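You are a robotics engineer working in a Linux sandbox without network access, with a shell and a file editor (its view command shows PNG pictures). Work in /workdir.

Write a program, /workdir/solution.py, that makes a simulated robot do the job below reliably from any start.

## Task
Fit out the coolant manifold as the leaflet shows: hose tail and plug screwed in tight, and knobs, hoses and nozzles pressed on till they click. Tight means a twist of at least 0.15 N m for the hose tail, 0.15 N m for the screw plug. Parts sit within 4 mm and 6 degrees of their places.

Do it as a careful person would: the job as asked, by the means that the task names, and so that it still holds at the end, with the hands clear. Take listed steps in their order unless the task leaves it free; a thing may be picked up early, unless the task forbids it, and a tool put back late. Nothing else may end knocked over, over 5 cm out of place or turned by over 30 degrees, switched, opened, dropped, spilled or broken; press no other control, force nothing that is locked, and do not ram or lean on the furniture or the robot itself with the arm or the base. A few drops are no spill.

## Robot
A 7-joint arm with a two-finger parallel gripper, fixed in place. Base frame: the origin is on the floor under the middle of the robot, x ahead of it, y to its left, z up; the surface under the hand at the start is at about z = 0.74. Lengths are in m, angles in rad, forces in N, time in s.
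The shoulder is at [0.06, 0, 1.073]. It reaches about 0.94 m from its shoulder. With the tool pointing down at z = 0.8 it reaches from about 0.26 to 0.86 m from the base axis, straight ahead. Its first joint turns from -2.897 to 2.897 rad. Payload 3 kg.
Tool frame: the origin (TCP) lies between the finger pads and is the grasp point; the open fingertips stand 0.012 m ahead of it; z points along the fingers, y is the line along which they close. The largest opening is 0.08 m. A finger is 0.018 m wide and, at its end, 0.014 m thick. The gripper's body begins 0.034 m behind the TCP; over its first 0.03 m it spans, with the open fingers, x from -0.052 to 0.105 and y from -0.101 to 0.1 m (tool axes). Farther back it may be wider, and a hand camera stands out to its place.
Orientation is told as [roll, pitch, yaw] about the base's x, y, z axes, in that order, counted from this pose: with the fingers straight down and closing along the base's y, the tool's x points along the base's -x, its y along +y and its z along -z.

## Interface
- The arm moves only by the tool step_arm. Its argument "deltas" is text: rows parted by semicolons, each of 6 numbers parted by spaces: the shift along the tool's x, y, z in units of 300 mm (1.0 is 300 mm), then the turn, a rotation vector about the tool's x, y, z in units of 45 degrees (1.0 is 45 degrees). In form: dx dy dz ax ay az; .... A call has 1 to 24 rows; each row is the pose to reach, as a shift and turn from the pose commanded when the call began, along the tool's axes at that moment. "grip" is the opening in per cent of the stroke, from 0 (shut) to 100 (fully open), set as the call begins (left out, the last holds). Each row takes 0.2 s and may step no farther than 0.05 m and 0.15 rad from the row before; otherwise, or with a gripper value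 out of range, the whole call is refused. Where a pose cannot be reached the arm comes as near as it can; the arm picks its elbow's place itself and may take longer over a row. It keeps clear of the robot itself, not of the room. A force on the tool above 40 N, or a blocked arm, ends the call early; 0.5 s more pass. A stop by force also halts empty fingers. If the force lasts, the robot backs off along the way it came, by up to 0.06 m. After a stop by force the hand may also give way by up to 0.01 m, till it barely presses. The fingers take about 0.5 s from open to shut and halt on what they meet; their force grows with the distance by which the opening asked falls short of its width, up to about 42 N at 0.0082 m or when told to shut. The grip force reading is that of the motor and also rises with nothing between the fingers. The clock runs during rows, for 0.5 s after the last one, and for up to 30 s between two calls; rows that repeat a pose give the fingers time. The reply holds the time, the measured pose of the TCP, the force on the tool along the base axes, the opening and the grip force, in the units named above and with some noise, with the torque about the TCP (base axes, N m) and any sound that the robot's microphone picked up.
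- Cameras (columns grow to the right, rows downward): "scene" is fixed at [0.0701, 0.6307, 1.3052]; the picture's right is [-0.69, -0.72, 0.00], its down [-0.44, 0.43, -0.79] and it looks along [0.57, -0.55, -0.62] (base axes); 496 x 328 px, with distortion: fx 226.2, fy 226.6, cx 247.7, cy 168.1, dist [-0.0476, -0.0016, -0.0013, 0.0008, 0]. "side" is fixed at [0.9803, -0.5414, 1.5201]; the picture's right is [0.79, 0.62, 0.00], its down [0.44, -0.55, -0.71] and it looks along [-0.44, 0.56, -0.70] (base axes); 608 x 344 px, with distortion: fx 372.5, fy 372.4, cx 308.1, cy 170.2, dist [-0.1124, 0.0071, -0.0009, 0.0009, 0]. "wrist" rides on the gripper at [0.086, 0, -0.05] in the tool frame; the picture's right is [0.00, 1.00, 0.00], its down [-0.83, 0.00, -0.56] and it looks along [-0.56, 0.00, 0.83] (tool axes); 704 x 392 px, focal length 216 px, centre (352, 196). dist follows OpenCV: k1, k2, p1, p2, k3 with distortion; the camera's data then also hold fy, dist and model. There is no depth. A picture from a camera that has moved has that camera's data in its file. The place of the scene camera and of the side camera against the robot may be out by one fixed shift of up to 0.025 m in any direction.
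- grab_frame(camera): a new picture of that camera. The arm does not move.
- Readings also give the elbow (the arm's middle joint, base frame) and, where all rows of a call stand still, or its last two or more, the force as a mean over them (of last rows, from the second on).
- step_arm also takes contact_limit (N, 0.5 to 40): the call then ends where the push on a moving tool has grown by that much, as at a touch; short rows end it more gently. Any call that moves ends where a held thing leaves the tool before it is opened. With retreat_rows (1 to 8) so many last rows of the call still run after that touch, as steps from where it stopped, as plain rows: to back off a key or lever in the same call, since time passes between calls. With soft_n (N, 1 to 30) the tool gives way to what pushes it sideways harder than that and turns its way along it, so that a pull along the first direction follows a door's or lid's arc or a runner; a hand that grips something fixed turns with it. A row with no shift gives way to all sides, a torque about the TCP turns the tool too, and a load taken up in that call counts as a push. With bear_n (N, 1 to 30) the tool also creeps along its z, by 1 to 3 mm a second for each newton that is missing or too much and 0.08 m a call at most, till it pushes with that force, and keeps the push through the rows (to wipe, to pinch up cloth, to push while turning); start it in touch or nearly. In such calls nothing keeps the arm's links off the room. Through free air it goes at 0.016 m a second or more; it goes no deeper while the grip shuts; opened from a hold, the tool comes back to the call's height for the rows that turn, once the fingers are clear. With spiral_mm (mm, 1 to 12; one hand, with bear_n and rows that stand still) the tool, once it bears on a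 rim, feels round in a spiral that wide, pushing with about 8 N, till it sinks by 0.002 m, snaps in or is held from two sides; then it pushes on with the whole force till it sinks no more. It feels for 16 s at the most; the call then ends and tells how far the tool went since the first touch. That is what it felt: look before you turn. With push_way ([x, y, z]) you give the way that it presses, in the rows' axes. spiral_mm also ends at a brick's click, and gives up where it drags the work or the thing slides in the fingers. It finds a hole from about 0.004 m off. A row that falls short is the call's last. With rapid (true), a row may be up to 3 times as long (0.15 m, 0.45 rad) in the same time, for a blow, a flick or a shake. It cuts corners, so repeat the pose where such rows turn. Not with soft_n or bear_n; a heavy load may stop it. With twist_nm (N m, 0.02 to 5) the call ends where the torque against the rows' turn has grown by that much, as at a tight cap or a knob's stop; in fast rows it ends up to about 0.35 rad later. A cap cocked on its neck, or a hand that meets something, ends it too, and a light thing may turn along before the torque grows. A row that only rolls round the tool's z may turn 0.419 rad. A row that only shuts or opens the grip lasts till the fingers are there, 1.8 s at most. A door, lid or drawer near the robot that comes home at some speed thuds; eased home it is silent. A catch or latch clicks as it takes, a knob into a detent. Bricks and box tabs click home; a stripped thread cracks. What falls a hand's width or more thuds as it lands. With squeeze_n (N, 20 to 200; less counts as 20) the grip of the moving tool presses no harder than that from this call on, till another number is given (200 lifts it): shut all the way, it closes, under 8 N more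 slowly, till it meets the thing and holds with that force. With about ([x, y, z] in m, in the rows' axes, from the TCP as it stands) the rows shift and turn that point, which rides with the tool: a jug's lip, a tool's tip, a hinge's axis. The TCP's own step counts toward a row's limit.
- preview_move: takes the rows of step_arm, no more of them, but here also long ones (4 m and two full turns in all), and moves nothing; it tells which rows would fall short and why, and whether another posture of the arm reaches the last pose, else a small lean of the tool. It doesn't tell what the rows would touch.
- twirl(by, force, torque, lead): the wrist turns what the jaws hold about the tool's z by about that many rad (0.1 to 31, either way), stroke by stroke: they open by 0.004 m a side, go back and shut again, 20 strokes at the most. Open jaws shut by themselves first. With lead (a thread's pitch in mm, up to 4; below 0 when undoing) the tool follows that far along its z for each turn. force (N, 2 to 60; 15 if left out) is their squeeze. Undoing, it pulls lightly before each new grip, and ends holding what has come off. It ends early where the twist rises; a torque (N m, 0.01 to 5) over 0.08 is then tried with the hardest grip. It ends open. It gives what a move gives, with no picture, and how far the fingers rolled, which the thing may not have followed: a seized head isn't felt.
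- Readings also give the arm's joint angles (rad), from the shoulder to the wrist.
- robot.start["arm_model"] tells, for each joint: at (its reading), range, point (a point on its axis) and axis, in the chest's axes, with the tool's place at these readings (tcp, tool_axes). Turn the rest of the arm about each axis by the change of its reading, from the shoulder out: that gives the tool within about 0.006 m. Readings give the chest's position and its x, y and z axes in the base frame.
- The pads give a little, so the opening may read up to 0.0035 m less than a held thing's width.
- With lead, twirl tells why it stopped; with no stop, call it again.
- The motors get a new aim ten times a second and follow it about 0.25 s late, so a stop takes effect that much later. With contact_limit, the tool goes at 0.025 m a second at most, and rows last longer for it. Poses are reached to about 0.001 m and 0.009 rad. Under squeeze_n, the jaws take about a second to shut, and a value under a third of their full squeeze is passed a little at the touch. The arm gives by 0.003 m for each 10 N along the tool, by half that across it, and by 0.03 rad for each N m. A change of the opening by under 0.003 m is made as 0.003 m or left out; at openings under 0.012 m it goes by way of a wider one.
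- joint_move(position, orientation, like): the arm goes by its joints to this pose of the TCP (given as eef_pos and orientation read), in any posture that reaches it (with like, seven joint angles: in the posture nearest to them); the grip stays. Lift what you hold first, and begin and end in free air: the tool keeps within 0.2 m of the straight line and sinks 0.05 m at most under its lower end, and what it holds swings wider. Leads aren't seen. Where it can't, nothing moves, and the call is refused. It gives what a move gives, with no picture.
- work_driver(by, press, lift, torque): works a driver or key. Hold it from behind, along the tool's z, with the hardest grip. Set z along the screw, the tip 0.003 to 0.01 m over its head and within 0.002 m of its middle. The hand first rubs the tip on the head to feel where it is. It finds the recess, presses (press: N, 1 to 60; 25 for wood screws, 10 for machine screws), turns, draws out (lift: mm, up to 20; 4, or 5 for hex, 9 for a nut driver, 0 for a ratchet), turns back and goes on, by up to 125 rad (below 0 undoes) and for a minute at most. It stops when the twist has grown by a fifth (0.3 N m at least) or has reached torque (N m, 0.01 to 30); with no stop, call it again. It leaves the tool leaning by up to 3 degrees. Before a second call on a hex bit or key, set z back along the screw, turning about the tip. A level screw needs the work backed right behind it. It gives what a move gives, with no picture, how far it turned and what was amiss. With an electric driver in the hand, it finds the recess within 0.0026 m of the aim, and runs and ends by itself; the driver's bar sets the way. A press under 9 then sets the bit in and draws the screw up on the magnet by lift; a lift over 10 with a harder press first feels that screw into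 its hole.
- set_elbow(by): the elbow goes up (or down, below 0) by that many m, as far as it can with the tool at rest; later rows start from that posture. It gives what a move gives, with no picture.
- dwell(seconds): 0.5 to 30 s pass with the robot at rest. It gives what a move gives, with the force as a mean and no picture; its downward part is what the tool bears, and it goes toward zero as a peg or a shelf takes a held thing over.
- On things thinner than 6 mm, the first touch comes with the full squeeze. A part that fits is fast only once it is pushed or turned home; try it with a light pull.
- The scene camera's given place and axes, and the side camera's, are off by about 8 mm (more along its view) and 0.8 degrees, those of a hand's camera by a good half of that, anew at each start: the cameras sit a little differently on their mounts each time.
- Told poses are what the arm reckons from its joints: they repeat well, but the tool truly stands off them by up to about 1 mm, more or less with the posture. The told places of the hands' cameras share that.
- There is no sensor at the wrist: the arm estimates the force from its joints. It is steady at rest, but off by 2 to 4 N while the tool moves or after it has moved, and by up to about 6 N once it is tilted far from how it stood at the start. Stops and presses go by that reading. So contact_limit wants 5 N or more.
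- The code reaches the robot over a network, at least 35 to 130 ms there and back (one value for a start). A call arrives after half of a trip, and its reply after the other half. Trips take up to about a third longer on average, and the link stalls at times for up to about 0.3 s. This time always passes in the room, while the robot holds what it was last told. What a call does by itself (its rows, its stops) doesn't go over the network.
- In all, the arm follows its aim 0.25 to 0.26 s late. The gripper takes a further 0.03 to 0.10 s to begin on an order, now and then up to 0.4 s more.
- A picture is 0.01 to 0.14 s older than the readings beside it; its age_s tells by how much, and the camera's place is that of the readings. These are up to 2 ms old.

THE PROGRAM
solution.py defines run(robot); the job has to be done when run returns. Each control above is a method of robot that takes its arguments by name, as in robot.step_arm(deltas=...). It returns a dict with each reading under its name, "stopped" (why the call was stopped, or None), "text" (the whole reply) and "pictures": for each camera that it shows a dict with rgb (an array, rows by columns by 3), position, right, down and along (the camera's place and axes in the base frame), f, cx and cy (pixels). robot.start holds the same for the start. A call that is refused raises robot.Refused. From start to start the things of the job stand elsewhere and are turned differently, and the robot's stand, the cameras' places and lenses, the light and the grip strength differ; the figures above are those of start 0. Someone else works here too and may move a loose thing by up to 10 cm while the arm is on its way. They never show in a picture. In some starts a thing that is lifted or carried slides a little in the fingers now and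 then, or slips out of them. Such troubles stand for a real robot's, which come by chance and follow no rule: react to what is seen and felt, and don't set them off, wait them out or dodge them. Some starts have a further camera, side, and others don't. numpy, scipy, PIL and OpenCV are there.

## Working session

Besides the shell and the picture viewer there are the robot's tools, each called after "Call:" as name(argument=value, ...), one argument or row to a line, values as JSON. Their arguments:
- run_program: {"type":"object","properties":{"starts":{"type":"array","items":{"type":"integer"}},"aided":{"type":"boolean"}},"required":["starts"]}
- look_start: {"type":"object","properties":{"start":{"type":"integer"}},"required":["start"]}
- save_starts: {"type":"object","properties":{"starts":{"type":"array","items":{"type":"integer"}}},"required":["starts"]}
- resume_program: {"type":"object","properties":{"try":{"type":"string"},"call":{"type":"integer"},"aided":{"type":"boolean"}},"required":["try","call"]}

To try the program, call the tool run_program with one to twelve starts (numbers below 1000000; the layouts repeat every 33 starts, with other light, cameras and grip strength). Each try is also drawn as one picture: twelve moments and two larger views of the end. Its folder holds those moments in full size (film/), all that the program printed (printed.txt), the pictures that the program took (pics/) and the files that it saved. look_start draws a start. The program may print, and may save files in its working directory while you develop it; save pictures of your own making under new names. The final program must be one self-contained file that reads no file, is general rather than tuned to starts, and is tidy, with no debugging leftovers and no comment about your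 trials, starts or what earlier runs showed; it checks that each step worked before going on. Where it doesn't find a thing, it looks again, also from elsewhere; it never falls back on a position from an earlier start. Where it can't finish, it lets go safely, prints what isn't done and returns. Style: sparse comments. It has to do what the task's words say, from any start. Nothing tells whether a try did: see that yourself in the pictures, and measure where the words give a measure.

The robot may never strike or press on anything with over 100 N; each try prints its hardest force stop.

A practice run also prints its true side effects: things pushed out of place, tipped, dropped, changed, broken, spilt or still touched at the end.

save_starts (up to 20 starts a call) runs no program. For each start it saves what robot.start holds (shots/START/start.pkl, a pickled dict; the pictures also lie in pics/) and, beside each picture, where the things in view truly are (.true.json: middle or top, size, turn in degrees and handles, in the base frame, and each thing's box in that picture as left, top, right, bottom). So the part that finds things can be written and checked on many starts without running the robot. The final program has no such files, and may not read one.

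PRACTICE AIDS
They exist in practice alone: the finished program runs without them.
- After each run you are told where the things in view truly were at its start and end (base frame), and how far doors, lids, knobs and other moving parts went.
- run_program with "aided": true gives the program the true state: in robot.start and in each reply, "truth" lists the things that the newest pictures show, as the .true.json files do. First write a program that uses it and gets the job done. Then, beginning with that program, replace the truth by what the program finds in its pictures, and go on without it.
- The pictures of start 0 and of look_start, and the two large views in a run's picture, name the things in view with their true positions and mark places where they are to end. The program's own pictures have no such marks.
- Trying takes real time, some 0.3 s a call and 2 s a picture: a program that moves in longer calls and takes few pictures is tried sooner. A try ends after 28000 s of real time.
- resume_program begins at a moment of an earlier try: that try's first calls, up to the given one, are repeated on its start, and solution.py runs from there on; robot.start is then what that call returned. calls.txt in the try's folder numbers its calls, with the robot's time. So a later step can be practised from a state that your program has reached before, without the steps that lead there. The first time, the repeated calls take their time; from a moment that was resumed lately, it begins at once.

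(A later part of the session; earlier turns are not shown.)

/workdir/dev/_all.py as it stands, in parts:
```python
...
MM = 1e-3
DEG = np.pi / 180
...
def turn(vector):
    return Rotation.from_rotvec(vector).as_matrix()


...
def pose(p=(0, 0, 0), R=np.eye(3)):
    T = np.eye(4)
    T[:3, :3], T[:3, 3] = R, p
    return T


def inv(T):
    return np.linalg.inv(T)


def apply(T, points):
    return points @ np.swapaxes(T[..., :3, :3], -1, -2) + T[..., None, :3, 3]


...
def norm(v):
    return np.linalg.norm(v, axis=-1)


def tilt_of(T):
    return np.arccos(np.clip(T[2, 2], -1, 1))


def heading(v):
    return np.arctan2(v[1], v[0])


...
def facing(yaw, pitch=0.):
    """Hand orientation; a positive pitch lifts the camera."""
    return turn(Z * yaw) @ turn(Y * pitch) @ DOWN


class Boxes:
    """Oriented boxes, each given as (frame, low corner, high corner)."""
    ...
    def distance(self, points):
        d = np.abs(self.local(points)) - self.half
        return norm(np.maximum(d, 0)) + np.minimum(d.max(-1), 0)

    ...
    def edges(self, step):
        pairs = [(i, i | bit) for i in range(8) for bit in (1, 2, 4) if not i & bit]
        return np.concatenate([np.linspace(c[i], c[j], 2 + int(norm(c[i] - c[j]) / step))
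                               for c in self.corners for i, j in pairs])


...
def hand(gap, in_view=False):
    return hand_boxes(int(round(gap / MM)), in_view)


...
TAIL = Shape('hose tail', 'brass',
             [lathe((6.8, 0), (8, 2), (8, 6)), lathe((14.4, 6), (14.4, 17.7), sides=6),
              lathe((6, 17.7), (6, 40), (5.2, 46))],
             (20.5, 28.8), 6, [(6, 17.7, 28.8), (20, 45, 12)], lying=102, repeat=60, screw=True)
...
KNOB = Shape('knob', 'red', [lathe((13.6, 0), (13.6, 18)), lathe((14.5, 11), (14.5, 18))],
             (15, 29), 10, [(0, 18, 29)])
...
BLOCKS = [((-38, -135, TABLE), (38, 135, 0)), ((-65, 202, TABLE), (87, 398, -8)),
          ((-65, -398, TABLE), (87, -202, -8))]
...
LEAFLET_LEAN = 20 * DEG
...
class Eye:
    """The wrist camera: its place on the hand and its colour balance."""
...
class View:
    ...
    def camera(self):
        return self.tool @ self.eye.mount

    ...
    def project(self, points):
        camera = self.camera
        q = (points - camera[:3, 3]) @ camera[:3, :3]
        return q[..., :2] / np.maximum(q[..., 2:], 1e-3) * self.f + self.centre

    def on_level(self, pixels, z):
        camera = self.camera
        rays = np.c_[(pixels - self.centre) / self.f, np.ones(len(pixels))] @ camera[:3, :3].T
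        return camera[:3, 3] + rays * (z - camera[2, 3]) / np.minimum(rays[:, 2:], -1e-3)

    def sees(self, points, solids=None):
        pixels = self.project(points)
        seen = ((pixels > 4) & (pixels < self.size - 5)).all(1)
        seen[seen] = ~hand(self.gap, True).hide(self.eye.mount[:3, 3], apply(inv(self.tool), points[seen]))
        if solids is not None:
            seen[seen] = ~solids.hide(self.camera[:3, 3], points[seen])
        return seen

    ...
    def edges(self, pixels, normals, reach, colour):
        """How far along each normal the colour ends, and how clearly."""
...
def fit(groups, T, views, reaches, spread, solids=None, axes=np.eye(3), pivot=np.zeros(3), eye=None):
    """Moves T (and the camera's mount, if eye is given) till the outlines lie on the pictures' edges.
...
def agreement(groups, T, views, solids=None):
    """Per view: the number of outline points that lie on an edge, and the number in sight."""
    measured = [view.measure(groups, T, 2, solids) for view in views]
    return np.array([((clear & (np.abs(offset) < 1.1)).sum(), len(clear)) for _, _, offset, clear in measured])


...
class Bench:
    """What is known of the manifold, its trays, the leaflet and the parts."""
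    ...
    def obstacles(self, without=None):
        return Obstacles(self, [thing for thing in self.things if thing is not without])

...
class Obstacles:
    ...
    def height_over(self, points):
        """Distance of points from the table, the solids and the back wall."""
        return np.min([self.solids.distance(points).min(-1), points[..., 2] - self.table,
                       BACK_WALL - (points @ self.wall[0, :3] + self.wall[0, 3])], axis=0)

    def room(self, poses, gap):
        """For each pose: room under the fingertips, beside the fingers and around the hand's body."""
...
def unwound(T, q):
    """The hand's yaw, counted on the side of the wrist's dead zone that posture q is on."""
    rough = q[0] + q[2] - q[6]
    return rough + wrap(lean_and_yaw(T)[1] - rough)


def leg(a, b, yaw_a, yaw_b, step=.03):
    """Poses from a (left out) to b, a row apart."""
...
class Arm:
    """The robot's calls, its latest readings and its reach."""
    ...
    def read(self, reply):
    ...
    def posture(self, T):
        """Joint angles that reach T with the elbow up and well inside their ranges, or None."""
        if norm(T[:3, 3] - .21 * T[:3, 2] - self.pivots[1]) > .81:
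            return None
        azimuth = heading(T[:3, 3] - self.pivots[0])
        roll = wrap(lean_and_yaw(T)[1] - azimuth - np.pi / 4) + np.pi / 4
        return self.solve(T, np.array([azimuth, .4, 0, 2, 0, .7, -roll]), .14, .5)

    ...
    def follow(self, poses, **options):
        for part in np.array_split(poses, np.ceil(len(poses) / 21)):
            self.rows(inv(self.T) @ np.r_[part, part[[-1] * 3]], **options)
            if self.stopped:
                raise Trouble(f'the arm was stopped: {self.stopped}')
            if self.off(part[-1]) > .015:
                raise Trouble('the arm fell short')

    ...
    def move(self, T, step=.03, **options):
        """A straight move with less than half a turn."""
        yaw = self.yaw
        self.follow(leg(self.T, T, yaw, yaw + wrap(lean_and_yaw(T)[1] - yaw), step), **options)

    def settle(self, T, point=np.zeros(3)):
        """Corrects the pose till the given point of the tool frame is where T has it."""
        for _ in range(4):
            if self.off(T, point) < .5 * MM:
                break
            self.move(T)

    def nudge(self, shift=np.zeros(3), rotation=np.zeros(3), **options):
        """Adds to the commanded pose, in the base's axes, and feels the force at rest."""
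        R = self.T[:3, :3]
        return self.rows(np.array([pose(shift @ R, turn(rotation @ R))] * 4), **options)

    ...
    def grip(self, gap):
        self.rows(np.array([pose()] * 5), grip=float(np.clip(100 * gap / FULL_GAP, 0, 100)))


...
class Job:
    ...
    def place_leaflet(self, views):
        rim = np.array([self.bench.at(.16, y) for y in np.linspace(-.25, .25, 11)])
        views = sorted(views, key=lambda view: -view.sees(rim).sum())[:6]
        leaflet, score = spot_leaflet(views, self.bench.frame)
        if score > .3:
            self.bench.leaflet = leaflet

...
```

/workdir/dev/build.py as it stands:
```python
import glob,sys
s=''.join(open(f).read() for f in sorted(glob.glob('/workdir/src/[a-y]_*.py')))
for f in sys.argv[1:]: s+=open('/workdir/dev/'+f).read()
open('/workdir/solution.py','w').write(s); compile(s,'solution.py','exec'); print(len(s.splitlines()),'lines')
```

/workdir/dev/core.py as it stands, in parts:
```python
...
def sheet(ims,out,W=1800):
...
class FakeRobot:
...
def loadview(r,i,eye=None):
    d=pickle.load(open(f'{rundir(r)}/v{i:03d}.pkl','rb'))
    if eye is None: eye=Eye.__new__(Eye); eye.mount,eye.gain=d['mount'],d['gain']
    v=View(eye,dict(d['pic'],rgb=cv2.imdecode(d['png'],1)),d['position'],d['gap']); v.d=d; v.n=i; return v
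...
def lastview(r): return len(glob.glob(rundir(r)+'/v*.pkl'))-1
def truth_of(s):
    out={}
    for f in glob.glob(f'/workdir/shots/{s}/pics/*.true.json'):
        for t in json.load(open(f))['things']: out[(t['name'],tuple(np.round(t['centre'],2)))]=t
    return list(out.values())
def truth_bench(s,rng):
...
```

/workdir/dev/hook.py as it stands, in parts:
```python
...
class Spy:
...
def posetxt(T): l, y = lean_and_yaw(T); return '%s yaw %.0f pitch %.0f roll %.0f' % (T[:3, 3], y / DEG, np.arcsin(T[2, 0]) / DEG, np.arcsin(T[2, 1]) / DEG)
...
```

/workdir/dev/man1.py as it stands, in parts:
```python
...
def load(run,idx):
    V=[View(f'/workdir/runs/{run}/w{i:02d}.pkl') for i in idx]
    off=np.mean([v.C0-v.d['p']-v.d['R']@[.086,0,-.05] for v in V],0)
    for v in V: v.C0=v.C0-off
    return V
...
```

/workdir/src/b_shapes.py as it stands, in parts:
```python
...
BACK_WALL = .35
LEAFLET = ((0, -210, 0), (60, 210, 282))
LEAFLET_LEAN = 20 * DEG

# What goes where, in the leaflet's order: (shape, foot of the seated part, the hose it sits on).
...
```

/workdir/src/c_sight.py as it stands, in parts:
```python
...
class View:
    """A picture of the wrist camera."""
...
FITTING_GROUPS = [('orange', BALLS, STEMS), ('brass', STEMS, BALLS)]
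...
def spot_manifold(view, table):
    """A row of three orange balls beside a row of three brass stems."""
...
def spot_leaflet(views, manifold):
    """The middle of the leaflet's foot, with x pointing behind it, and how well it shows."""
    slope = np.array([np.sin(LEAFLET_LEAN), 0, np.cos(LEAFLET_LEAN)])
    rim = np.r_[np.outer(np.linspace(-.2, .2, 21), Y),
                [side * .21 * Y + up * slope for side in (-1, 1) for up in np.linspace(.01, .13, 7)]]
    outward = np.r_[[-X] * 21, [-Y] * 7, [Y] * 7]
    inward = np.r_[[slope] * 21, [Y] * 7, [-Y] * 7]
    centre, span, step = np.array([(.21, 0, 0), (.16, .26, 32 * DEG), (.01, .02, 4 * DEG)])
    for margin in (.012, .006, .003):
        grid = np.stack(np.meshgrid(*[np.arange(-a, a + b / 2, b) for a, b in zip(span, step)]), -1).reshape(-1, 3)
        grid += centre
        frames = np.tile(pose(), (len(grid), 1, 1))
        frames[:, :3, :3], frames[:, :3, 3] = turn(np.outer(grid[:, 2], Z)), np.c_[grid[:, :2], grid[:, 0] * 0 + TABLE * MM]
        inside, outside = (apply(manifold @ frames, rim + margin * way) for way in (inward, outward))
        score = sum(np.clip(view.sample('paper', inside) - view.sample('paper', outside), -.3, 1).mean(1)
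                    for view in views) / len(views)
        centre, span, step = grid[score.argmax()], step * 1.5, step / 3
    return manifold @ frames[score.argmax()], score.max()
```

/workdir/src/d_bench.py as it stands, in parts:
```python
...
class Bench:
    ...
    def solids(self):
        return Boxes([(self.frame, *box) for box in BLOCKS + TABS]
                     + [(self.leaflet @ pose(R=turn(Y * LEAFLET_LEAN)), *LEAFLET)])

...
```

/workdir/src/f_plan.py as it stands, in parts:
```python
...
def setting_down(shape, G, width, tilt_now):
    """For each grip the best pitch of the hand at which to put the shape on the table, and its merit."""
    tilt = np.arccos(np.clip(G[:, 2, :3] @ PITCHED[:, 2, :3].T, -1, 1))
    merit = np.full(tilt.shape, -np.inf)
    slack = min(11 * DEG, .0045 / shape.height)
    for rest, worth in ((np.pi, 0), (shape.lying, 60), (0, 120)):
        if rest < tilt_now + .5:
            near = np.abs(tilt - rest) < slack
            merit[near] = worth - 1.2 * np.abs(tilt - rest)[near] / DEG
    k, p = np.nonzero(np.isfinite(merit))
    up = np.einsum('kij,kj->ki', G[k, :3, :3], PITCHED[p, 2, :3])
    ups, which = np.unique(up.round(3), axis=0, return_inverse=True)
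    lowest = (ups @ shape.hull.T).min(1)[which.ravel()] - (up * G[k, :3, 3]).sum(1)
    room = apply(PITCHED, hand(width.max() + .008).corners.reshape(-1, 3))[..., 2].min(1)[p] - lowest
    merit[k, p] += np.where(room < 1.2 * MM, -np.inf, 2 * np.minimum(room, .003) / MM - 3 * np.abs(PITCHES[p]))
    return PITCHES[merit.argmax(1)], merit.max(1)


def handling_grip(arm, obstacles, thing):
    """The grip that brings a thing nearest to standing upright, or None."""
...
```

```bash
cd /workdir && sed -i 's/slack = min(11 \* DEG, .0045 \/ shape.height)/slack = min(12 * DEG, .011 \/ shape.height)/' src/f_plan.py && cat > /tmp/t.py <<'E'
import sys; sys.path.insert(0,'/workdir/dev')
from core import *
LF=pickle.load(open('/workdir/dev/leaflets.pkl','rb'))
rng=np.random.default_rng(0)
for s in map(int,sys.argv[1:]):
    arm=Arm(FakeRobot(s)); b=truth_bench(s,rng); b.leaflet=b.frame@LF[s]; h=heading(b.frame[:3,0]); out=[]; t0=time.time()
    th=[t for t in b.things if t.shape is TAIL][0]; c=th.middle; ob=b.obstacles(without=th)
    for a in range(0,360,30):
        R=turn(Z*(h+a*DEG))@turn(Y*TAIL.lying)@turn(Z*30*DEG); f=c-R@TAIL.middle; f[2]=.74-(TAIL.hull@R[2]).min(); th.T=pose(f,R)
        if ob.height_over(th.skin+.003*Z).min()<.002: out.append('  x '); continue
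        g=handling_grip(arm,ob,th)
        out.append('%3.0f%s'%(g.merit,{12:'b',29:'h',46:'e'}[round(g.width/MM)]) if g else ' -- ')
    print('%2d'%s,(apply(inv(b.frame),c)[0,:2]/MM).round(),' '.join(out),'%.0fs'%(time.time()-t0),flush=True)
E
export OMP_NUM_THREADS=1; (python3 /tmp/t.py 0 1 2 3 4 5 6 7 8 9 > /tmp/k1 2>&1 & python3 /tmp/t.py 10 11 12 13 14 15 16 17 18 19 > /tmp/k2 2>&1; wait); cat /tmp/k1 /tmp/k2 | cut -c1-400
python3 - <<'E'
import sys; sys.path.insert(0,'/workdir/dev')
from core import *
for r in ('008_start0','008_start13','008_start14','009_start1'):
    d=pickle.load(open(f'/workdir/runs/{r}/setup.pkl','rb'))
    for n,T,s in d['things']:
        if n=='hose tail': L=inv(d['frame'])@T; print(r,(apply(L,TAIL.middle)/MM).round(),round(heading(L[:3,2])/DEG),round(tilt_of(L)/DEG),'roll',round(heading(T[2,:3])/DEG%60), 'low',(apply(T,TAIL.hull)[:,2].min()))
E
```

```text
 0 [117. -11.] 108h 102h  88e  97e  92e 101b 108h  98h  88e  97e  92e 103h 36s
 1 [   9. -495.] 108h 108h 108h 108h 108h 142b 142b 147b 108h 108h 108h 108h 1s
 2 [ 123. -242.] 108h 106b 106b 100b 106h 108h 108h 108h 106h 136b 106b 106b 5s
 3 [ -75. -428.] 108h 108h 108h 108h 106h 143b 147b 147b 147b 108h 102b  99b 3s
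 4 [-116.    8.] 108h 108h 104h 100h 133b 147b 147b 147b 145b 100h 104h 108h 4s
 5 [ 68. -68.] 106b  95b  83b  96e  79h 108h 108h 100h  82e  96e  95b 106b 31s
 6 [-101.   -1.] 108h 108h 100h 100h 137b 147b 147b 147b 140b 100h 100h 108h 7s
 7 [  10. -441.]  95e 102h   x    x    x  102h  95e 141b   x    x    x   98b 9s
 8 [  69. -160.] 106b  94b  92h  87h  93b 101b 106h 101h  84b  86h  97h 105h 36s
 9 [-60. -27.]   x    x   --   96e  --    x    x    x   --   96e  --    x  24s
10 [-75. -62.] 108h 108h 103h  97e  96e 147b 147b 147b 141b  97e 100h 105h 20s
11 [ -70. -114.] 108h 108h 102h  97e  97e 147b 147b 143b 142b  97e  97e 105h 19s
12 [ 119. -303.] 108h 105b  80e  97e  89e  97b 108h 105h  80e  97e  89e  92h 33s
13 [  30. -458.] 100b  96e  96e  98h 104h 105h  98h 132b  96e 103h 106h 106h 6s
14 [ 119. -307.]  --   --   --   --   --   --   --   --   --   --   --   --  45s
15 [ 134. -312.]  87h  --   --   --   --   --   --   --   --   --   --   --  29s
16 [  79. -125.] 105h 100h  90e  94e  --  102b 105h  98h  91b  94e  --  106h 27s
17 [  56. -150.] 105b  96b  90h 106h 106h   x  107h  97h 103b 106b   x    x  10s
18 [ -82. -429.] 108h 108h 108h 108h 130b 147b 147b 147b 147b 147b 106b 105b 1s
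19 [ -47. -165.] 100h 105b 105b 108h  92h 133b 144b 105h 127b 106b 102b  93e 10sTraceback (most recent call last):
  File "<stdin>", line 4, in <module>
FileNotFoundError: [Errno 2] No such file or directory: '/workdir/runs/008_start0/setup.pkl'
```

```bash
cd /workdir && cat > /tmp/t.py <<'E'
import sys; sys.path.insert(0,'/workdir/dev')
from core import *
LF=pickle.load(open('/workdir/dev/leaflets.pkl','rb'))
rng=np.random.default_rng(0)
for s in map(int,sys.argv[1:]):
    arm=Arm(FakeRobot(s)); b=truth_bench(s,rng); b.leaflet=b.frame@LF[s]; h=heading(b.frame[:3,0]); out=[]; t0=time.time()
    b.things=[t for t in b.things if t.shape is not KNOB]
    th=[t for t in b.things if t.shape is TAIL][0]; c=th.middle; ob=b.obstacles(without=th)
    for a in range(0,360,30):
        R=turn(Z*(h+a*DEG))@turn(Y*TAIL.lying)@turn(Z*30*DEG); f=c-R@TAIL.middle; f[2]=.74-(TAIL.hull@R[2]).min(); th.T=pose(f,R)
        if ob.height_over(th.skin+.003*Z).min()<.002: out.append('  x '); continue
        g=handling_grip(arm,ob,th)
        out.append('%3.0f%s'%(g.merit,{12:'b',29:'h',46:'e'}[round(g.width/MM)]) if g else ' -- ')
    print('%2d'%s,(apply(inv(b.frame),c)[0,:2]/MM).round(),' '.join(out),'%.0fs'%(time.time()-t0),flush=True)
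E
export OMP_NUM_THREADS=1; (python3 /tmp/t.py 14 > /tmp/k1 2>&1 & python3 /tmp/t.py 15 > /tmp/k2 2>&1; wait); cat /tmp/k1 /tmp/k2 | cut -c1-400
python3 - <<'E'
import sys; sys.path.insert(0,'/workdir/dev')
from core import *
for r in ('008_start13','008_start14','009_start1'):
    d=pickle.load(open(f'/workdir/runs/{r}/setup.pkl','rb'))
    for n,T,s in d['things']:
        if n=='hose tail': L=inv(d['frame'])@T; print(r,(apply(L,TAIL.middle)/MM).round(),round(heading(L[:3,2])/DEG),round(tilt_of(L)/DEG),'roll',round(heading(T[2,:3])/DEG%60), 'low',(apply(T,TAIL.hull)[:,2].min()))
r='008_start14'; d=pickle.load(open(f'/workdir/runs/{r}/setup.pkl','rb')); T=[T for n,T,s in d['things'] if n=='hose tail'][0]
vs=[loadview(r,i) for i in range(lastview(r)+1)]
vs=sorted([v for v in vs if v.sees(T[None,:3,3])[0]],key=lambda v:norm(v.camera[:3,3]-T[:3,3]))[:2]
sheet([cv2.resize(np.clip(v.image,0,255).astype(np.uint8)[::-1,::-1,::-1],None,fx=1.3,fy=1.3) for v in vs],'/tmp/a.png',1900)
E
```

```text
14 [ 119. -307.]  --   --   --   --   --   --   --   --   --   --   --   --  26s
15 [ 134. -312.]  90h  82h  --   --   --   --   --   --   --   --   --   --  17s
008_start13 [[  29. -458.  -21.]] -27 101 roll 25 low 0.7396059493540081
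008_start14 [[ 120. -306.  -23.]] -102 104 roll 31 low 0.7381152880972256
009_start1 [[   8. -496.  -21.]] 173 103 roll 27 low 0.7409084952983187
```

View /tmp/a.png

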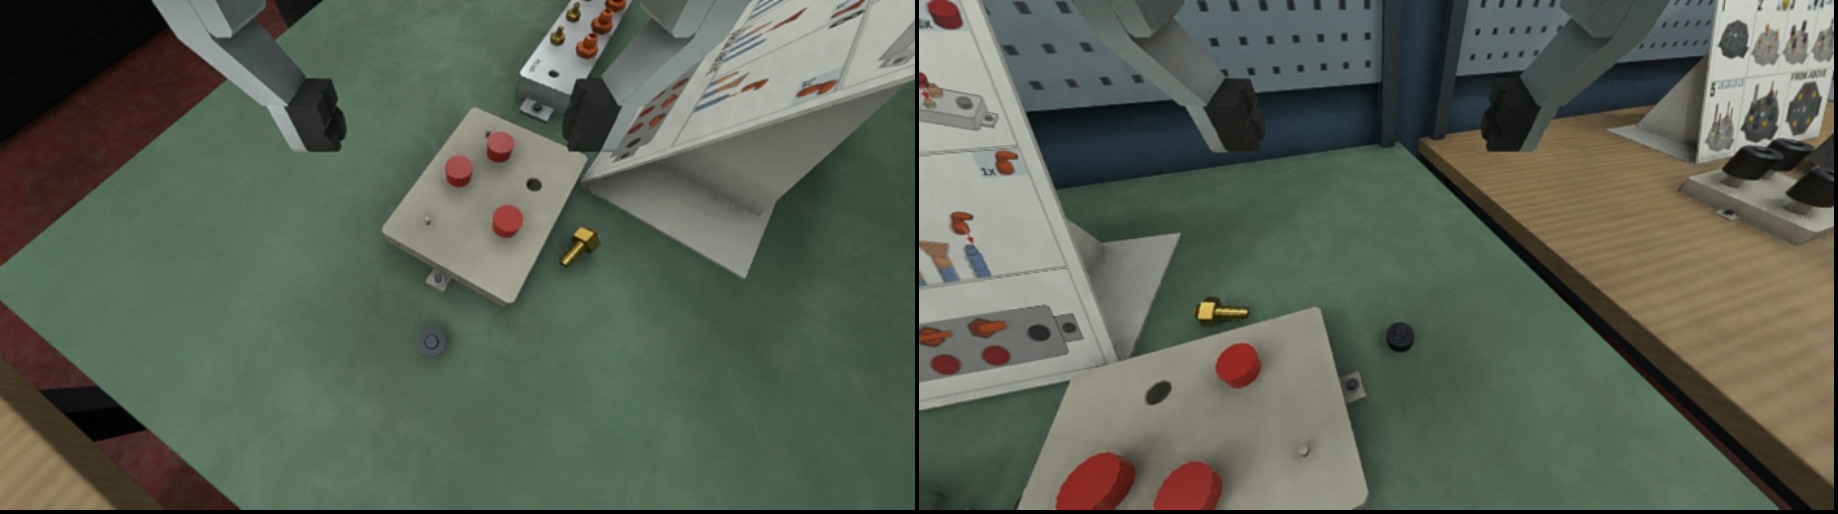

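```bash
cd /workdir && cat > /tmp/t.py <<'E'
import sys; sys.path.insert(0,'/workdir/dev')
from core import *
r='008_start14'; d=pickle.load(open(f'/workdir/runs/{r}/setup.pkl','rb')); T=[T for n,T,s in d['things'] if n=='hose tail'][0]
eye=Eye.__new__(Eye); eye.mount,eye.gain=d['mount'],d['gain']
vs=[loadview(r,i,eye) for i in range(lastview(r)+1)]
vs=sorted([v for v in vs if v.sees(T[None,:3,3])[0]],key=lambda v:norm(v.camera[:3,3]-T[:3,3]))[:2]
L=d['leaflet']; print(inv(d['frame'])@L)
def px(x,y): return np.array([[703-x/1.3,391-y/1.3]])
for p in ((590,185),(745,277),(775,200)): print(p,(apply(inv(L),vs[0].on_level(px(*p),.741))/MM).round())
for p in ((1128-919,358),(1180-919,235),(1105-919,243)): print(p,(apply(inv(L),vs[1].on_level(px(*p),.741))/MM).round())
ims=[]
P=L@pose(R=turn(Y*LEAFLET_LEAN))
for v in vs+[loadview(r,i,eye) for i in (0,1,3,4)]:
    im=np.ascontiguousarray(np.clip(v.image,0,255).astype(np.uint8)[...,::-1])
    E=Boxes([(P,(0,-210,0),(.1,210,282))]).edges(.006); E=E[((E-v.camera[:3,3])@v.camera[:3,2])>.03]
    for q in v.project(E): cv2.circle(im,tuple(int(x) for x in q.round()),1,(255,0,255),-1)
    ims.append(im[::-1,::-1])
sheet(ims,'/tmp/a.png',1500)
E
python3 /tmp/t.py
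```

```text
[[ 0.9941  0.1084  0.      0.12  ]
 [-0.1084  0.9941 -0.     -0.0156]
 [ 0.      0.      1.     -0.032 ]
 [ 0.      0.      0.      1.    ]]
(590, 185) [[   7. -203.    1.]]
(745, 277) [[ 189. -209.    1.]]
(775, 200) [[188. -94.   1.]]
(209, 358) [[   6. -208.    1.]]
(261, 235) [[ 184. -211.    1.]]
(186, 243) [[ 189. -120.    1.]]
```

View /tmp/a.png

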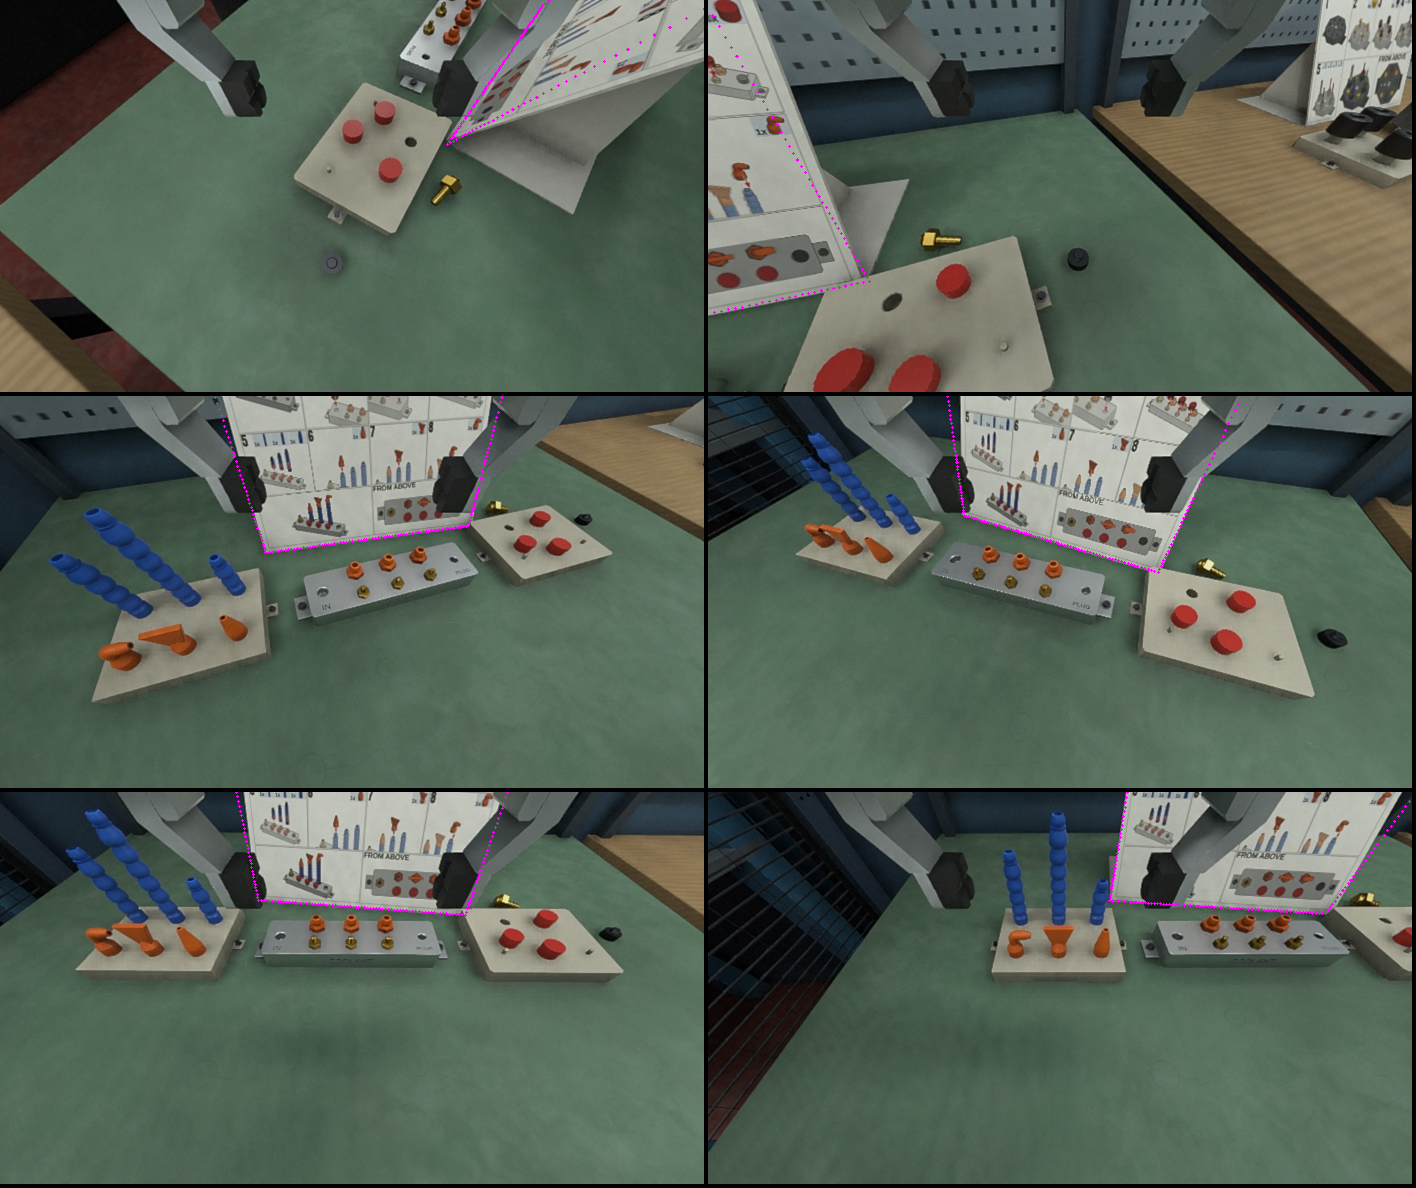

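```bash
cd /workdir && cat > /tmp/t.py <<'E'
import sys; sys.path.insert(0,'/workdir/dev')
from core import *
for r in ('008_start14','008_start13','009_start1'):
    d=pickle.load(open(f'/workdir/runs/{r}/setup.pkl','rb'))
    eye=Eye.__new__(Eye); eye.mount,eye.gain=d['mount'],d['gain']
    vs=[loadview(r,i,eye) for i in range(min(lastview(r)+1,20))]
    b=Bench(d['frame']); solids=Boxes([(b.frame,*x) for x in BLOCKS])
    for w,h in ((210,282),(207,282),(207,297),(204,297),(204,282)):
        plate=[MM*np.array([(x,y,z) for x in (0,3) for y in (-w,w) for z in (0,h)])]
        P=d['leaflet']@pose(R=turn(Y*28*DEG))
        P=fit([('paper',plate,[])],P,vs,(16,12,8,6,4,3,2,2),[.02,.02,.002,1e-5,.1,.05],solids,d['leaflet'][:3,:3])
        print(r,w,h,(inv(d['leaflet'])@P)[:3,3]/MM,round(tilt_of(P)/DEG,1),round(heading((inv(d['leaflet'])@P)[:3,0])/DEG,1),agreement([('paper',plate,[])],P,vs,solids).sum(0))
print([t for t in truth_of(18) if t['name']=='leaflet'])
E
python3 /tmp/t.py
```

```text
008_start14 210 282 [-6.1964 -0.3079  5.5908] 30.0 -0.3 [3266 3727]
008_start14 207 282 [-6.5494 -2.7988  5.9061] 29.9 -0.3 [2829 3739]
008_start14 207 297 [-6.5536 -2.8087  5.9108] 29.8 -0.3 [2953 3886]
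008_start14 204 297 [-6.6267 -5.7977  5.963 ] 29.9 -0.2 [3001 3890]
008_start14 204 282 [-6.6298 -5.7951  5.9683] 29.9 -0.2 [2883 3742]
008_start13 210 282 [-7.2888 -1.6619  5.9571] 29.8 0.5 [3301 3862]
008_start13 207 282 [-8.4626  1.7261  7.4915] 29.9 0.1 [3039 3882]
008_start13 207 297 [-8.4853  1.734   7.5172] 29.9 0.1 [3149 4020]
008_start13 204 297 [-9.4918  5.0234  8.6297] 30.1 -0.3 [2656 4024]
008_start13 204 282 [-9.4451  5.0197  8.5878] 30.1 -0.3 [2568 3893]
009_start1 210 282 [-7.3308 -2.5218  6.1733] 29.9 0.0 [2681 2878]
009_start1 207 282 [-7.8285 -5.0392  6.5809] 29.7 0.0 [2325 2869]
009_start1 207 297 [-7.7907 -5.0313  6.5545] 29.5 0.1 [2392 2919]
009_start1 204 297 [-7.8212 -8.0403  6.5822] 29.6 0.1 [2467 2912]
009_start1 204 282 [-7.8888 -8.1012  6.6287] 29.8 0.1 [2390 2860]
[{'name': 'leaflet', 'centre': [0.72, 0.563, 0.873], 'size': [0.42, 0.193, 0.265], 'yaw': -45.0, 'tilt': 0, 'foot_top_z': [0.74, 1.005], 'box': [363, 141, 477, 227]}]
```

```bash
cd /workdir && python3 - <<'E'
def sub(f,a,b):
    s=open(f).read(); assert s.count(a)==1,(f,a,s.count(a)); open(f,'w').write(s.replace(a,b))
sub('src/b_shapes.py',"""LEAFLET = ((0, -210, 0), (60, 210, 282))
LEAFLET_LEAN = 20 * DEG
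""","""LEAN = pose((0, 0, 6 * MM), turn(30 * DEG * Y))
LEAFLET = [(LEAN, (0, -210, -5), (8, 210, 300)), (LEAN, (0, -120, 60), (160, 120, 300)),
           (pose(), (0, -210, 0), (193, 210, 4))]
SHEET = [apply(LEAN, MM * np.array(list(product((0, 3), (-210, 210), (0, 297)))))]
""")
sub('src/d_bench.py',"""                     + [(self.leaflet @ pose(R=turn(Y * LEAFLET_LEAN)), *LEAFLET)])""",
"""                     + [(self.leaflet @ T, low, high) for T, low, high in LEAFLET])""")
sub('src/c_sight.py',"""    slope = np.array([np.sin(LEAFLET_LEAN), 0, np.cos(LEAFLET_LEAN)])
    rim = np.r_[np.outer(np.linspace(-.2, .2, 21), Y),
                [side * .21 * Y + up * slope for side in (-1, 1) for up in np.linspace(.01, .13, 7)]]
""","""    slope = LEAN[:3, 2]
    rim = apply(LEAN, np.r_[np.outer(np.linspace(-.2, .2, 21), Y),
                            [(0, side * .21, up) for side in (-1, 1) for up in np.linspace(.01, .13, 7)]])
""")
sub('src/c_sight.py',"""    return manifold @ frames[score.argmax()], score.max()
""","""    blocks = Boxes([(manifold, *box) for box in BLOCKS])
    spread = [.004, .004, 1e-5, 1e-5, 1e-5, .02]
    return fit([('paper', SHEET, [])], manifold @ frames[score.argmax()], views, (6, 4, 3, 2), spread, blocks), score.max()
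""")
E
cat > /tmp/t.py <<'E'
import sys; sys.path.insert(0,'/workdir/dev')
from core import *
out={}
for s in range(20):
    st=FakeRobot(s).start; e=Eye(st); v=View(e,st['pictures']['wrist'],st['eef_pos'],st['finger_gap'])
    fr=spot_manifold(v,.74); fr=fit(FITTING_GROUPS,fr,[v],(6,4,3,2),[.01,.01,1e-5,1e-5,1e-5,.03])
    L,sc=spot_leaflet([v],fr); L=inv(fr)@L; out[s]=L
for r in ('008_start14','008_start13','009_start1'):
    d=pickle.load(open(f'/workdir/runs/{r}/setup.pkl','rb'))
    eye=Eye.__new__(Eye); eye.mount,eye.gain=d['mount'],d['gain']
    vs=[loadview(r,i,eye) for i in range(min(lastview(r)+1,11))]
    j=Job(FakeRobot(0)); j.bench=Bench(d['frame']); j.place_leaflet(vs); s=int(r.split('start')[1]); L=inv(d['frame'])@j.bench.leaflet
    print(s,L[:2,3],heading(L[:3,0])/DEG,'single',out[s][:2,3],heading(out[s][:3,0])/DEG,agreement([('paper',SHEET,[])],j.bench.leaflet,vs).sum(0)); out[s]=L
for s,L in out.items():
    Lb=Boxes([(L@T,a,b) for T,a,b in LEAFLET[:1]]); print(s,np.round([Lb.distance(np.array([[0,y,.048]]))[0,0]/MM for y in (.112,-.112)]),end='; ')
pickle.dump(out,open('/workdir/dev/leaflets.pkl','wb'))
E
python3 /tmp/t.py
cat > dev/tails.py <<'E'
import sys; sys.path.insert(0,'/workdir/dev')
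from core import *
LF=pickle.load(open('/workdir/dev/leaflets.pkl','rb'))
rng=np.random.default_rng(0)
for s in map(int,sys.argv[2:]):
    arm=Arm(FakeRobot(s)); b=truth_bench(s,rng); b.leaflet=b.frame@LF[s]; h=heading(b.frame[:3,0]); out=[]; t0=time.time()
    if sys.argv[1]=='noknobs': b.things=[t for t in b.things if t.shape is not KNOB]
    th=[t for t in b.things if t.shape is TAIL][0]; c=th.middle; ob=b.obstacles(without=th)
    for a in range(0,360,30):
        R=turn(Z*(h+a*DEG))@turn(Y*TAIL.lying)@turn(Z*30*DEG); f=c-R@TAIL.middle; f[2]=.74-(TAIL.hull@R[2]).min(); th.T=pose(f,R)
        if ob.height_over(th.skin+.003*Z).min()<.002: out.append('  x '); continue
        g=handling_grip(arm,ob,th)
        out.append('%3.0f%s'%(g.merit,{12:'b',29:'h',46:'e'}.get(round(g.width/MM),'?')) if g else ' -- ')
    print('%2d'%s,sys.argv[1],(apply(inv(b.frame),c)[0,:2]/MM).round(),' '.join(out),'%.0fs'%(time.time()-t0),flush=True)
E
export OMP_NUM_THREADS=1; (python3 dev/tails.py all 14 15 > /tmp/k1 2>&1 & python3 dev/tails.py noknobs 14 15 > /tmp/k2 2>&1; wait); echo; cat /tmp/k1 /tmp/k2
```

```text
14 [ 0.1132 -0.0157] -6.479807996747523 single [ 0.1126 -0.0148] -6.456151752741404 [2163 2730]
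13 [ 0.1108 -0.1483] 14.84193895849725 single [ 0.1071 -0.1304] 14.832722174526051 [1844 2232]
1 [0.1788 0.0167] -11.51922097665773 single [0.1834 0.0123] -11.650870694764217 [1883 2104]
0 [182. 194.]; 1 [207. 167.]; 2 [179. 142.]; 3 [143. 112.]; 4 [152. 136.]; 5 [176. 179.]; 6 [168. 136.]; 7 [230. 197.]; 8 [169. 153.]; 9 [219. 158.]; 10 [217. 167.]; 11 [214. 176.]; 12 [191. 188.]; 13 [100. 122.]; 14 [147. 125.]; 15 [112. 140.]; 16 [161. 149.]; 17 [173. 171.]; 18 [127. 126.]; 19 [196. 224.]; 
14 all [ 119. -307.]  --   --   --   --   --   --   --   --   --   --   --   --  43s
15 all [ 134. -312.]  87h  --   --   --   --   --   --   --   --   --   --   --  23s
14 noknobs [ 119. -307.]  89h  --   --   --   --   --   --   --   --   --   --   --  29s
15 noknobs [ 134. -312.]  90h  82h  --   --   --   --   --   --   --   --   --   79h 15s
```

```bash
cd /workdir && cat > /tmp/t.py <<'E'
import sys; sys.path.insert(0,'/workdir/dev')
from core import *
LF=pickle.load(open('/workdir/dev/leaflets.pkl','rb'))
rng=np.random.default_rng(0); s=int(sys.argv[1])
arm=Arm(FakeRobot(s)); b=truth_bench(s,rng); b.leaflet=b.frame@LF[s]; h=heading(b.frame[:3,0])
th=[t for t in b.things if t.shape is TAIL][0]; c=th.middle
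for knobs in (1,0):
  if not knobs: b.things=[t for t in b.things if t.shape is not KNOB]
  ob=b.obstacles(without=th)
  for hz in (.017,.022,.035):
    out=[]
    for yaw in range(-180,180,10):
        best=None
        for roll in (0,-8,8):
          for pitch in range(-45,61,3):
            T=pose((*c[:2],.74+hz),facing(h+yaw*DEG,pitch*DEG)@turn(X*roll*DEG))
            if norm(T[:3, 3] - .21 * T[:3, 2] - arm.pivots[1]) > .81: continue
            r=ob.room(T[None],.02)[0]
            if r.min()>0 and (best is None or r[2]>best[0]) and arm.posture(T) is not None: best=(r[2],pitch,roll)
        if best: out.append('%d:%.0f(%d,%d)'%(yaw,best[0]/MM,*best[1:]))
    print(s,'knobs',knobs,'h',hz,' '.join(out))
E
export OMP_NUM_THREADS=1; (python3 /tmp/t.py 14 > /tmp/k1 2>&1 & python3 /tmp/t.py 15 > /tmp/k2 2>&1; wait); cat /tmp/k1 /tmp/k2; ls shots/15/pics
```

```text
14 knobs 1 h 0.017 
14 knobs 1 h 0.022 
14 knobs 1 h 0.035 0:1(-27,0) 10:1(-24,8) 20:3(-27,8)
14 knobs 0 h 0.017 
14 knobs 0 h 0.022 
14 knobs 0 h 0.035 -150:8(36,-8) -10:0(-30,-8) 0:4(-30,0) 10:3(-27,8) 20:6(-27,8)
15 knobs 1 h 0.017 170:3(30,0)
15 knobs 1 h 0.022 150:1(27,8) 160:2(24,8) 170:6(30,0)
15 knobs 1 h 0.035 -180:9(21,-8) -150:5(30,-8) -40:0(-21,-8) -30:1(-21,-8) 0:4(-21,8) 10:4(-21,8) 140:1(21,8) 150:6(33,8) 160:12(30,8) 170:11(27,0)
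15 knobs 0 h 0.017 170:3(30,0)
15 knobs 0 h 0.022 -10:2(-24,0) 150:1(27,8) 160:2(24,8) 170:7(30,0)
15 knobs 0 h 0.035 -180:9(21,-8) -150:12(30,-8) -40:1(-21,-8) -30:5(-27,-8) -20:9(-24,-8) -10:9(-27,0) 0:15(-24,0) 10:17(-21,8) 20:12(-24,8) 30:6(-27,8) 140:1(42,8) 150:7(36,8) 160:12(30,8) 170:13(30,0)
000_scene.json
000_scene.png
000_scene.true.json
000_side.json
000_side.png
000_side.true.json
000_wrist.json
000_wrist.png
000_wrist.true.json
```

```bash
cd /workdir && for r in 003_start0 004_start0 005_start0 005_start5 006_start0 007_start0; do echo $r $(ls runs/$r/pics | grep -c png) $(ls runs/$r/pics | grep -E 'scene.png|side.png' | wc -l) $(wc -l < runs/$r/printed.txt); done; head -c 2500 runs/005_start0/printed.txt; ls runs/005_start0 runs/005_start0/pics | head -60
```

```text
003_start0 24 2 36
004_start0 64 8 31
005_start0 54 2 20
005_start5 54 2 20
006_start0 19 2 53
007_start0 6 0 66
100 0.08 0.0
75 0.06 0.0
50 0.04 0.0
37 0.03 0.1
25 0.02 0.1
0 0.0 32.7
STOP stopped in row 11: the force on the tool passed its limit at 40 N (the readings are from after the stop); the commanded pose is now the measured one
-20 0.756 [0.4803, -0.0007, 0.7555] [-0.002, -0.349, 1.569] [-0.6, -2.1, 1.1] [0.15, 0.04, 0.01] [-0.56, 0.457, 0.485, 2.552, 0.576, 0.258, -2.246]
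STOP stopped in row 10: the force on the tool changed by as much as was asked; the commanded pose now lies on the row's line, as far along as the tool got
-25 0.756 [0.4796, -0.001, 0.7555] [0.003, -0.44, 1.569] [-1.4, -2.1, 1.7] [0.24, 0.0, 0.04] [-0.593, 0.468, 0.492, 2.522, 0.703, 0.344, -2.391]
STOP stopped in row 14: the force on the tool changed by as much as was asked; the commanded pose now lies on the row's line, as far along as the tool got
-30 0.763055136271329 [0.4799, 0.0, 0.7557] [-0.003, -0.524, 1.573] [-1.0, -0.4, 2.7] [-0.03, -0.06, 0.13] [-0.611, 0.478, 0.485, 2.498, 0.806, 0.421, -2.51]
STOP stopped in row 18: the force on the tool changed by as much as was asked; the commanded pose now lies on the row's line, as far along as the tool got
-35 0.7723743563110341 [0.4799, 0.0002, 0.7557] [0.002, -0.614, 1.572] [-1.0, -1.4, 2.9] [0.18, 0.02, 0.01] [-0.621, 0.494, 0.457, 2.466, 0.86, 0.525, -2.588]
STOP stopped in row 18: the force on the tool changed by as much as was asked; the commanded pose now lies on the row's line, as far along as the tool got
-40 0.7814471879510414 [0.4802, -0.0, 0.7644] [0.0, -0.696, 1.572] [-0.5, -0.5, -0.4] [0.25, 0.02, 0.05] [-0.637, 0.485, 0.436, 2.449, 0.895, 0.627, -2.635]
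STOP stopped in row 18: the force on the tool changed by as much as was asked; the commanded pose now lies on the row's line, as far along as the tool got
-50 0.7985798877981504 [0.4796, -0.0003, 0.7823] [0.009, -0.873, 1.56] [-1.4, -1.3, 4.0] [-0.22, 0.15, -0.04] [-0.679, 0.485, 0.401, 2.412, 0.932, 0.84, -2.695]
STOP stopped in row 16: the force on the tool changed by as much as was asked; the commanded pose now lies on the row's line, as far along as the tool got
-60 0.813932667397366 [0.4811, -0.0002, 0.8007] [0.002, -1.047, 1.575] [-1.1, -1.4, 2.3] [0.03, 0.02, 0.06] [-0.721, 0.51, 0.377, 2.363, 0.942, 1.037, -2.737]
runs/005_start0:
calls.txt
f000.pkl
f000.png
f025.pkl
f025.png
f037.pkl
f037.png
f050.pkl
f050.png
f075.pkl
f075.png
f100.pkl
f100.png
film
film.png
pics
printed.txt
solution.py
w00.pkl
w00.png
w01.pkl
w01.png
w02.pkl
w02.png
w03.pkl
w03.png
w04.pkl
w04.png
w05.pkl
w05.png
w06.pkl
w06.png
w07.pkl
w07.png
w08.pkl
w08.png
w09.pkl
w09.png
w10.pkl
w10.png
w11.pkl
w11.png
w12.pkl
w12.png
w13.pkl
w13.png
w14.pkl
w14.png
w15.pkl
w15.png
w16.pkl
w16.png
w17.pkl
w17.png
w18.pkl
w18.png
w19.pkl
w19.png
w20.pkl
```

```bash
cd /workdir && grep -v STOP runs/005_start5/printed.txt | cut -c1-120; grep -n -i -E "pitch|probe" runs/00[3-7]*/solution.py | head -20; grep -v STOP runs/006_start0/printed.txt | cut -c1-130 | head -24; ls runs/004_start0/pics | grep -E 'scene|side'
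```

```text
100 0.08 0.1
75 0.06 0.1
50 0.04 0.1
37 0.03 0.0
25 0.02 0.0
0 0.0 36.5
-20 0.756 [0.4793, -0.0003, 0.7546] [0.005, -0.344, 1.567] [1.2, 0.4, 0.9] [-0.29, 0.05, 0.04] [-0.494, 0.449, 0.433, 2.
-25 0.756 [0.4796, 0.0002, 0.7547] [-0.003, -0.435, 1.573] [-0.1, -0.8, 1.1] [-0.13, -0.04, 0.02] [-0.525, 0.457, 0.44, 
-30 0.763055136271329 [0.4802, -0.0002, 0.7551] [-0.002, -0.52, 1.567] [0.4, -1.2, 2.4] [-0.14, -0.08, -0.1] [-0.538, 0.
-35 0.7723743563110341 [0.4806, -0.0001, 0.7552] [0.002, -0.609, 1.567] [-0.3, -1.8, 1.7] [-0.04, -0.17, 0.09] [-0.552, 
-40 0.7814471879510414 [0.4792, 0.0001, 0.7636] [0.002, -0.698, 1.565] [-0.4, 1.6, 1.9] [-0.54, 0.02, -0.07] [-0.567, 0.
-50 0.7985798877981504 [0.4795, -0.0003, 0.7814] [0.002, -0.869, 1.564] [0.6, -1.2, 0.7] [-0.22, 0.0, 0.04] [-0.607, 0.4
-60 0.813932667397366 [0.4803, 0.0005, 0.7994] [0.01, -1.044, 1.559] [0.7, -1.1, 1.2] [-0.42, 0.13, 0.11] [-0.651, 0.497
runs/007_start0/solution.py:53:        print('probe',x,y,round(top[2]-o['eef_pos'][2],4),bool(o['stopped']), o['ft_torque'])
grip 8.5 [0.5601, -0.4136, 0.7601] [0.0, 0.0, 0.004] F [-0.5, -1.2, -0.9] T [0.18, -0.03, 0.07] gap 0.0245 42.7 {'mean force': [-0
lift 10.1 [0.5596, -0.4135, 0.8505] [-0.007, 0.004, -0.005] F [-0.3, -0.5, -0.2] T [0.01, -0.06, 0.08] gap 0.0245 42.3  
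over 14.8 [0.6587, -0.1111, 0.7961] [0.002, -0.002, -0.002] F [0.2, -0.6, 0.3] T [0.12, -0.02, 0.05] gap 0.0245 42.2 {'mean force'
bear 17.9 [0.6583, -0.1116, 0.7907] [0.003, -0.002, -0.004] F [-1.8, -0.4, 5.1] T [0.2, 0.01, 0.06] gap 0.0248 41.5 {'mean force':
   truth [([0.658, -0.112, 0.78], 86.0, 0)]
spiral 23.6 [0.6583, -0.1115, 0.7907] [0.0, -0.005, 0.0] F [0.5, -0.8, 0.1] T [0.18, 0.01, 0.01] gap 0.0248 42.1 {'mean force': [-
   truth [([0.658, -0.112, 0.78], 86.0, 0)]
twirl 74.3 [0.6584, -0.1119, 0.788] [-0.012, -0.012, 0.566] F [-0.5, -1.5, 0.9] T [0.08, -0.11, 0.06] gap 0.039 0.1 {'mean force':
   truth [([0.658, -0.112, 0.778], 119.0, 0)]
twirl 115.9 [0.6582, -0.1117, 0.7855] [0.014, 0.002, -2.02] F [-0.4, -0.1, -0.4] T [0.11, -0.08, 0.11] gap 0.039 0.1 {'mean force'
   truth [([0.658, -0.112, 0.775], 150.0, 0)]
twirl 160.7 [0.6586, -0.1116, 0.7863] [-0.014, -0.005, 0.962] F [-0.5, -1.7, 0.2] T [0.2, -0.14, 0.01] gap 0.08 0.1 {'mean force':
   truth [([0.658, -0.112, 0.775], 94.0, 0)]
grip 170.7 [0.6548, -0.2495, 0.78] [-0.002, 0.0, 0.005] F [-0.7, -1.0, -0.6] T [0.02, -0.07, 0.04] gap 0.0283 42.0 {'mean force': 
lift 172.1 [0.6546, -0.2492, 0.8493] [-0.002, 0.0, 0.005] F [-1.7, -0.1, -0.1] T [-0.04, -0.15, 0.07] gap 0.0283 42.2  
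over 176.3 [0.6373, -0.0552, 0.8096] [0.002, -0.002, -0.004] F [-1.4, -1.2, 0.4] T [0.13, -0.14, 0.13] gap 0.0283 42.1 {'mean forc
bear 179.4 [0.6373, -0.0549, 0.8031] [0.002, 0.0, 0.005] F [-2.8, -1.3, 5.8] T [0.14, -0.15, 0.16] gap 0.0283 41.7 {'mean force': 
   truth [([0.637, -0.055, 0.797], -91.0, 1), ([0.681, -0.331, 0.773], -89.0, 0), ([0.631, -0.365, 0.773], -90.0, 0)]
bear 182.4 [0.6381, -0.0545, 0.7982] [0.002, -0.007, 0.007] F [-6.3, 0.9, 16.2] T [0.14, -0.2, 0.08] gap 0.0283 41.8 {'mean force'
bear 185.4 [0.638, -0.0545, 0.7979] [0.002, -0.012, 0.007] F [-12.2, 1.4, 29.4] T [0.16, -0.26, 0.08] gap 0.0283 41.9 {'mean force
   truth [([0.638, -0.055, 0.792], -92.0, 5), ([0.681, -0.331, 0.773], -89.0, 0), ([0.631, -0.365, 0.773], -90.0, 0)]
open 187.8 [0.638, -0.0545, 0.7975] [0.002, -0.012, 0.007] F [-0.8, -1.4, 0.6] T [0.12, -0.23, 0.1] gap 0.0442 0.1 {'mean force': 
SHORT [ 0.638  -0.0545  0.8575] [ 0.6377 -0.0544  0.8451] time_s: 188.8
eef_pos: [0.6377, -0.0544, 0.8451]
000_scene.json
000_scene.png
000_side.json
000_side.png
006_side.json
006_side.png
007_scene.json
007_scene.png
025_side.json
025_side.png
026_scene.json
026_scene.png
068_side.json
068_side.png
069_scene.json
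069_scene.png
```

```bash
cd /workdir && cat > dev/x_hand.py <<'E'
def run(robot):
    arm = Arm(Spy(robot)); pic = robot.start['pictures']['scene']
    c, along, right, down = (np.array(pic[k]) for k in ('position', 'along', 'right', 'down'))
    def snap(name):
        p = robot.grab_frame(camera='scene')['pictures']['scene']
        pickle.dump(dict(pic=p, T=arm.T, gap=arm.gap, q=arm.q), open(name + '.pkl', 'wb'))
    def go(T):
        q = arm.posture(T)
        if q is None: print('unreach', posetxt(T)); return False
        arm.follow(leg(arm.T, T, arm.yaw, unwound(T, q))); arm.settle(T); return True
    P = c + .27 * np.array([.68, -.66, -.0]) + (0, 0, -.075)
    go(pose((.42, .2, 1.15), facing(.4)))
    for k, yaw in enumerate((45, 90, 135, 0, -45, 225)):
        if go(pose(P, facing(yaw * DEG))): snap('h%d' % k)
    go(pose(P, facing(135 * DEG)))
    if go(pose(P + (0, 0, .04), facing(135 * DEG, -60 * DEG))): snap('h7')
    if go(pose(P + (0, 0, .04), facing(135 * DEG, -85 * DEG))): snap('h8')
    go(pose((.45, 0, 1.0), facing(90 * DEG)))
    arm.grip(0)
    for pitch, roll, yaw in ((0, 0, 90), (45, 0, 90), (55, 0, 90), (65, 0, 90), (75, 0, 90), (0, 30, 0), (0, 45, 0), (0, -30, 0), (0, -45, 0), (30, 25, 45), (-30, 25, -45), (50, 20, 60), (-35, -20, 45)):
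        R = facing(yaw * DEG, pitch * DEG) @ turn(X * roll * DEG)
        low = -(hand(0.).corners.reshape(-1, 3) @ R[2]).min()
        try:
            if not go(pose((.47, 0, .74 + low + .05), R)): continue
            go(pose((.47, 0, .74 + low + .006), R))
            arm.nudge(-.0005 * Z); z0 = arm.force[2]
            for i in range(28):
                arm.nudge(-.0015 * Z)
                if arm.force[2] - z0 > 5: break
            print('probe', pitch, roll, 'model %.1f real %.1f' % (low / MM, (arm.T[2, 3] - .74) / MM), arm.T[2, :3], arm.force, arm.torque)
            arm.nudge(.04 * Z)
            arm.move(pose((.47, 0, .9), R))
        except Trouble as e: print(e)
E
python3 dev/build.py hook.py x_hand.py
```

```text
1574 lines
```

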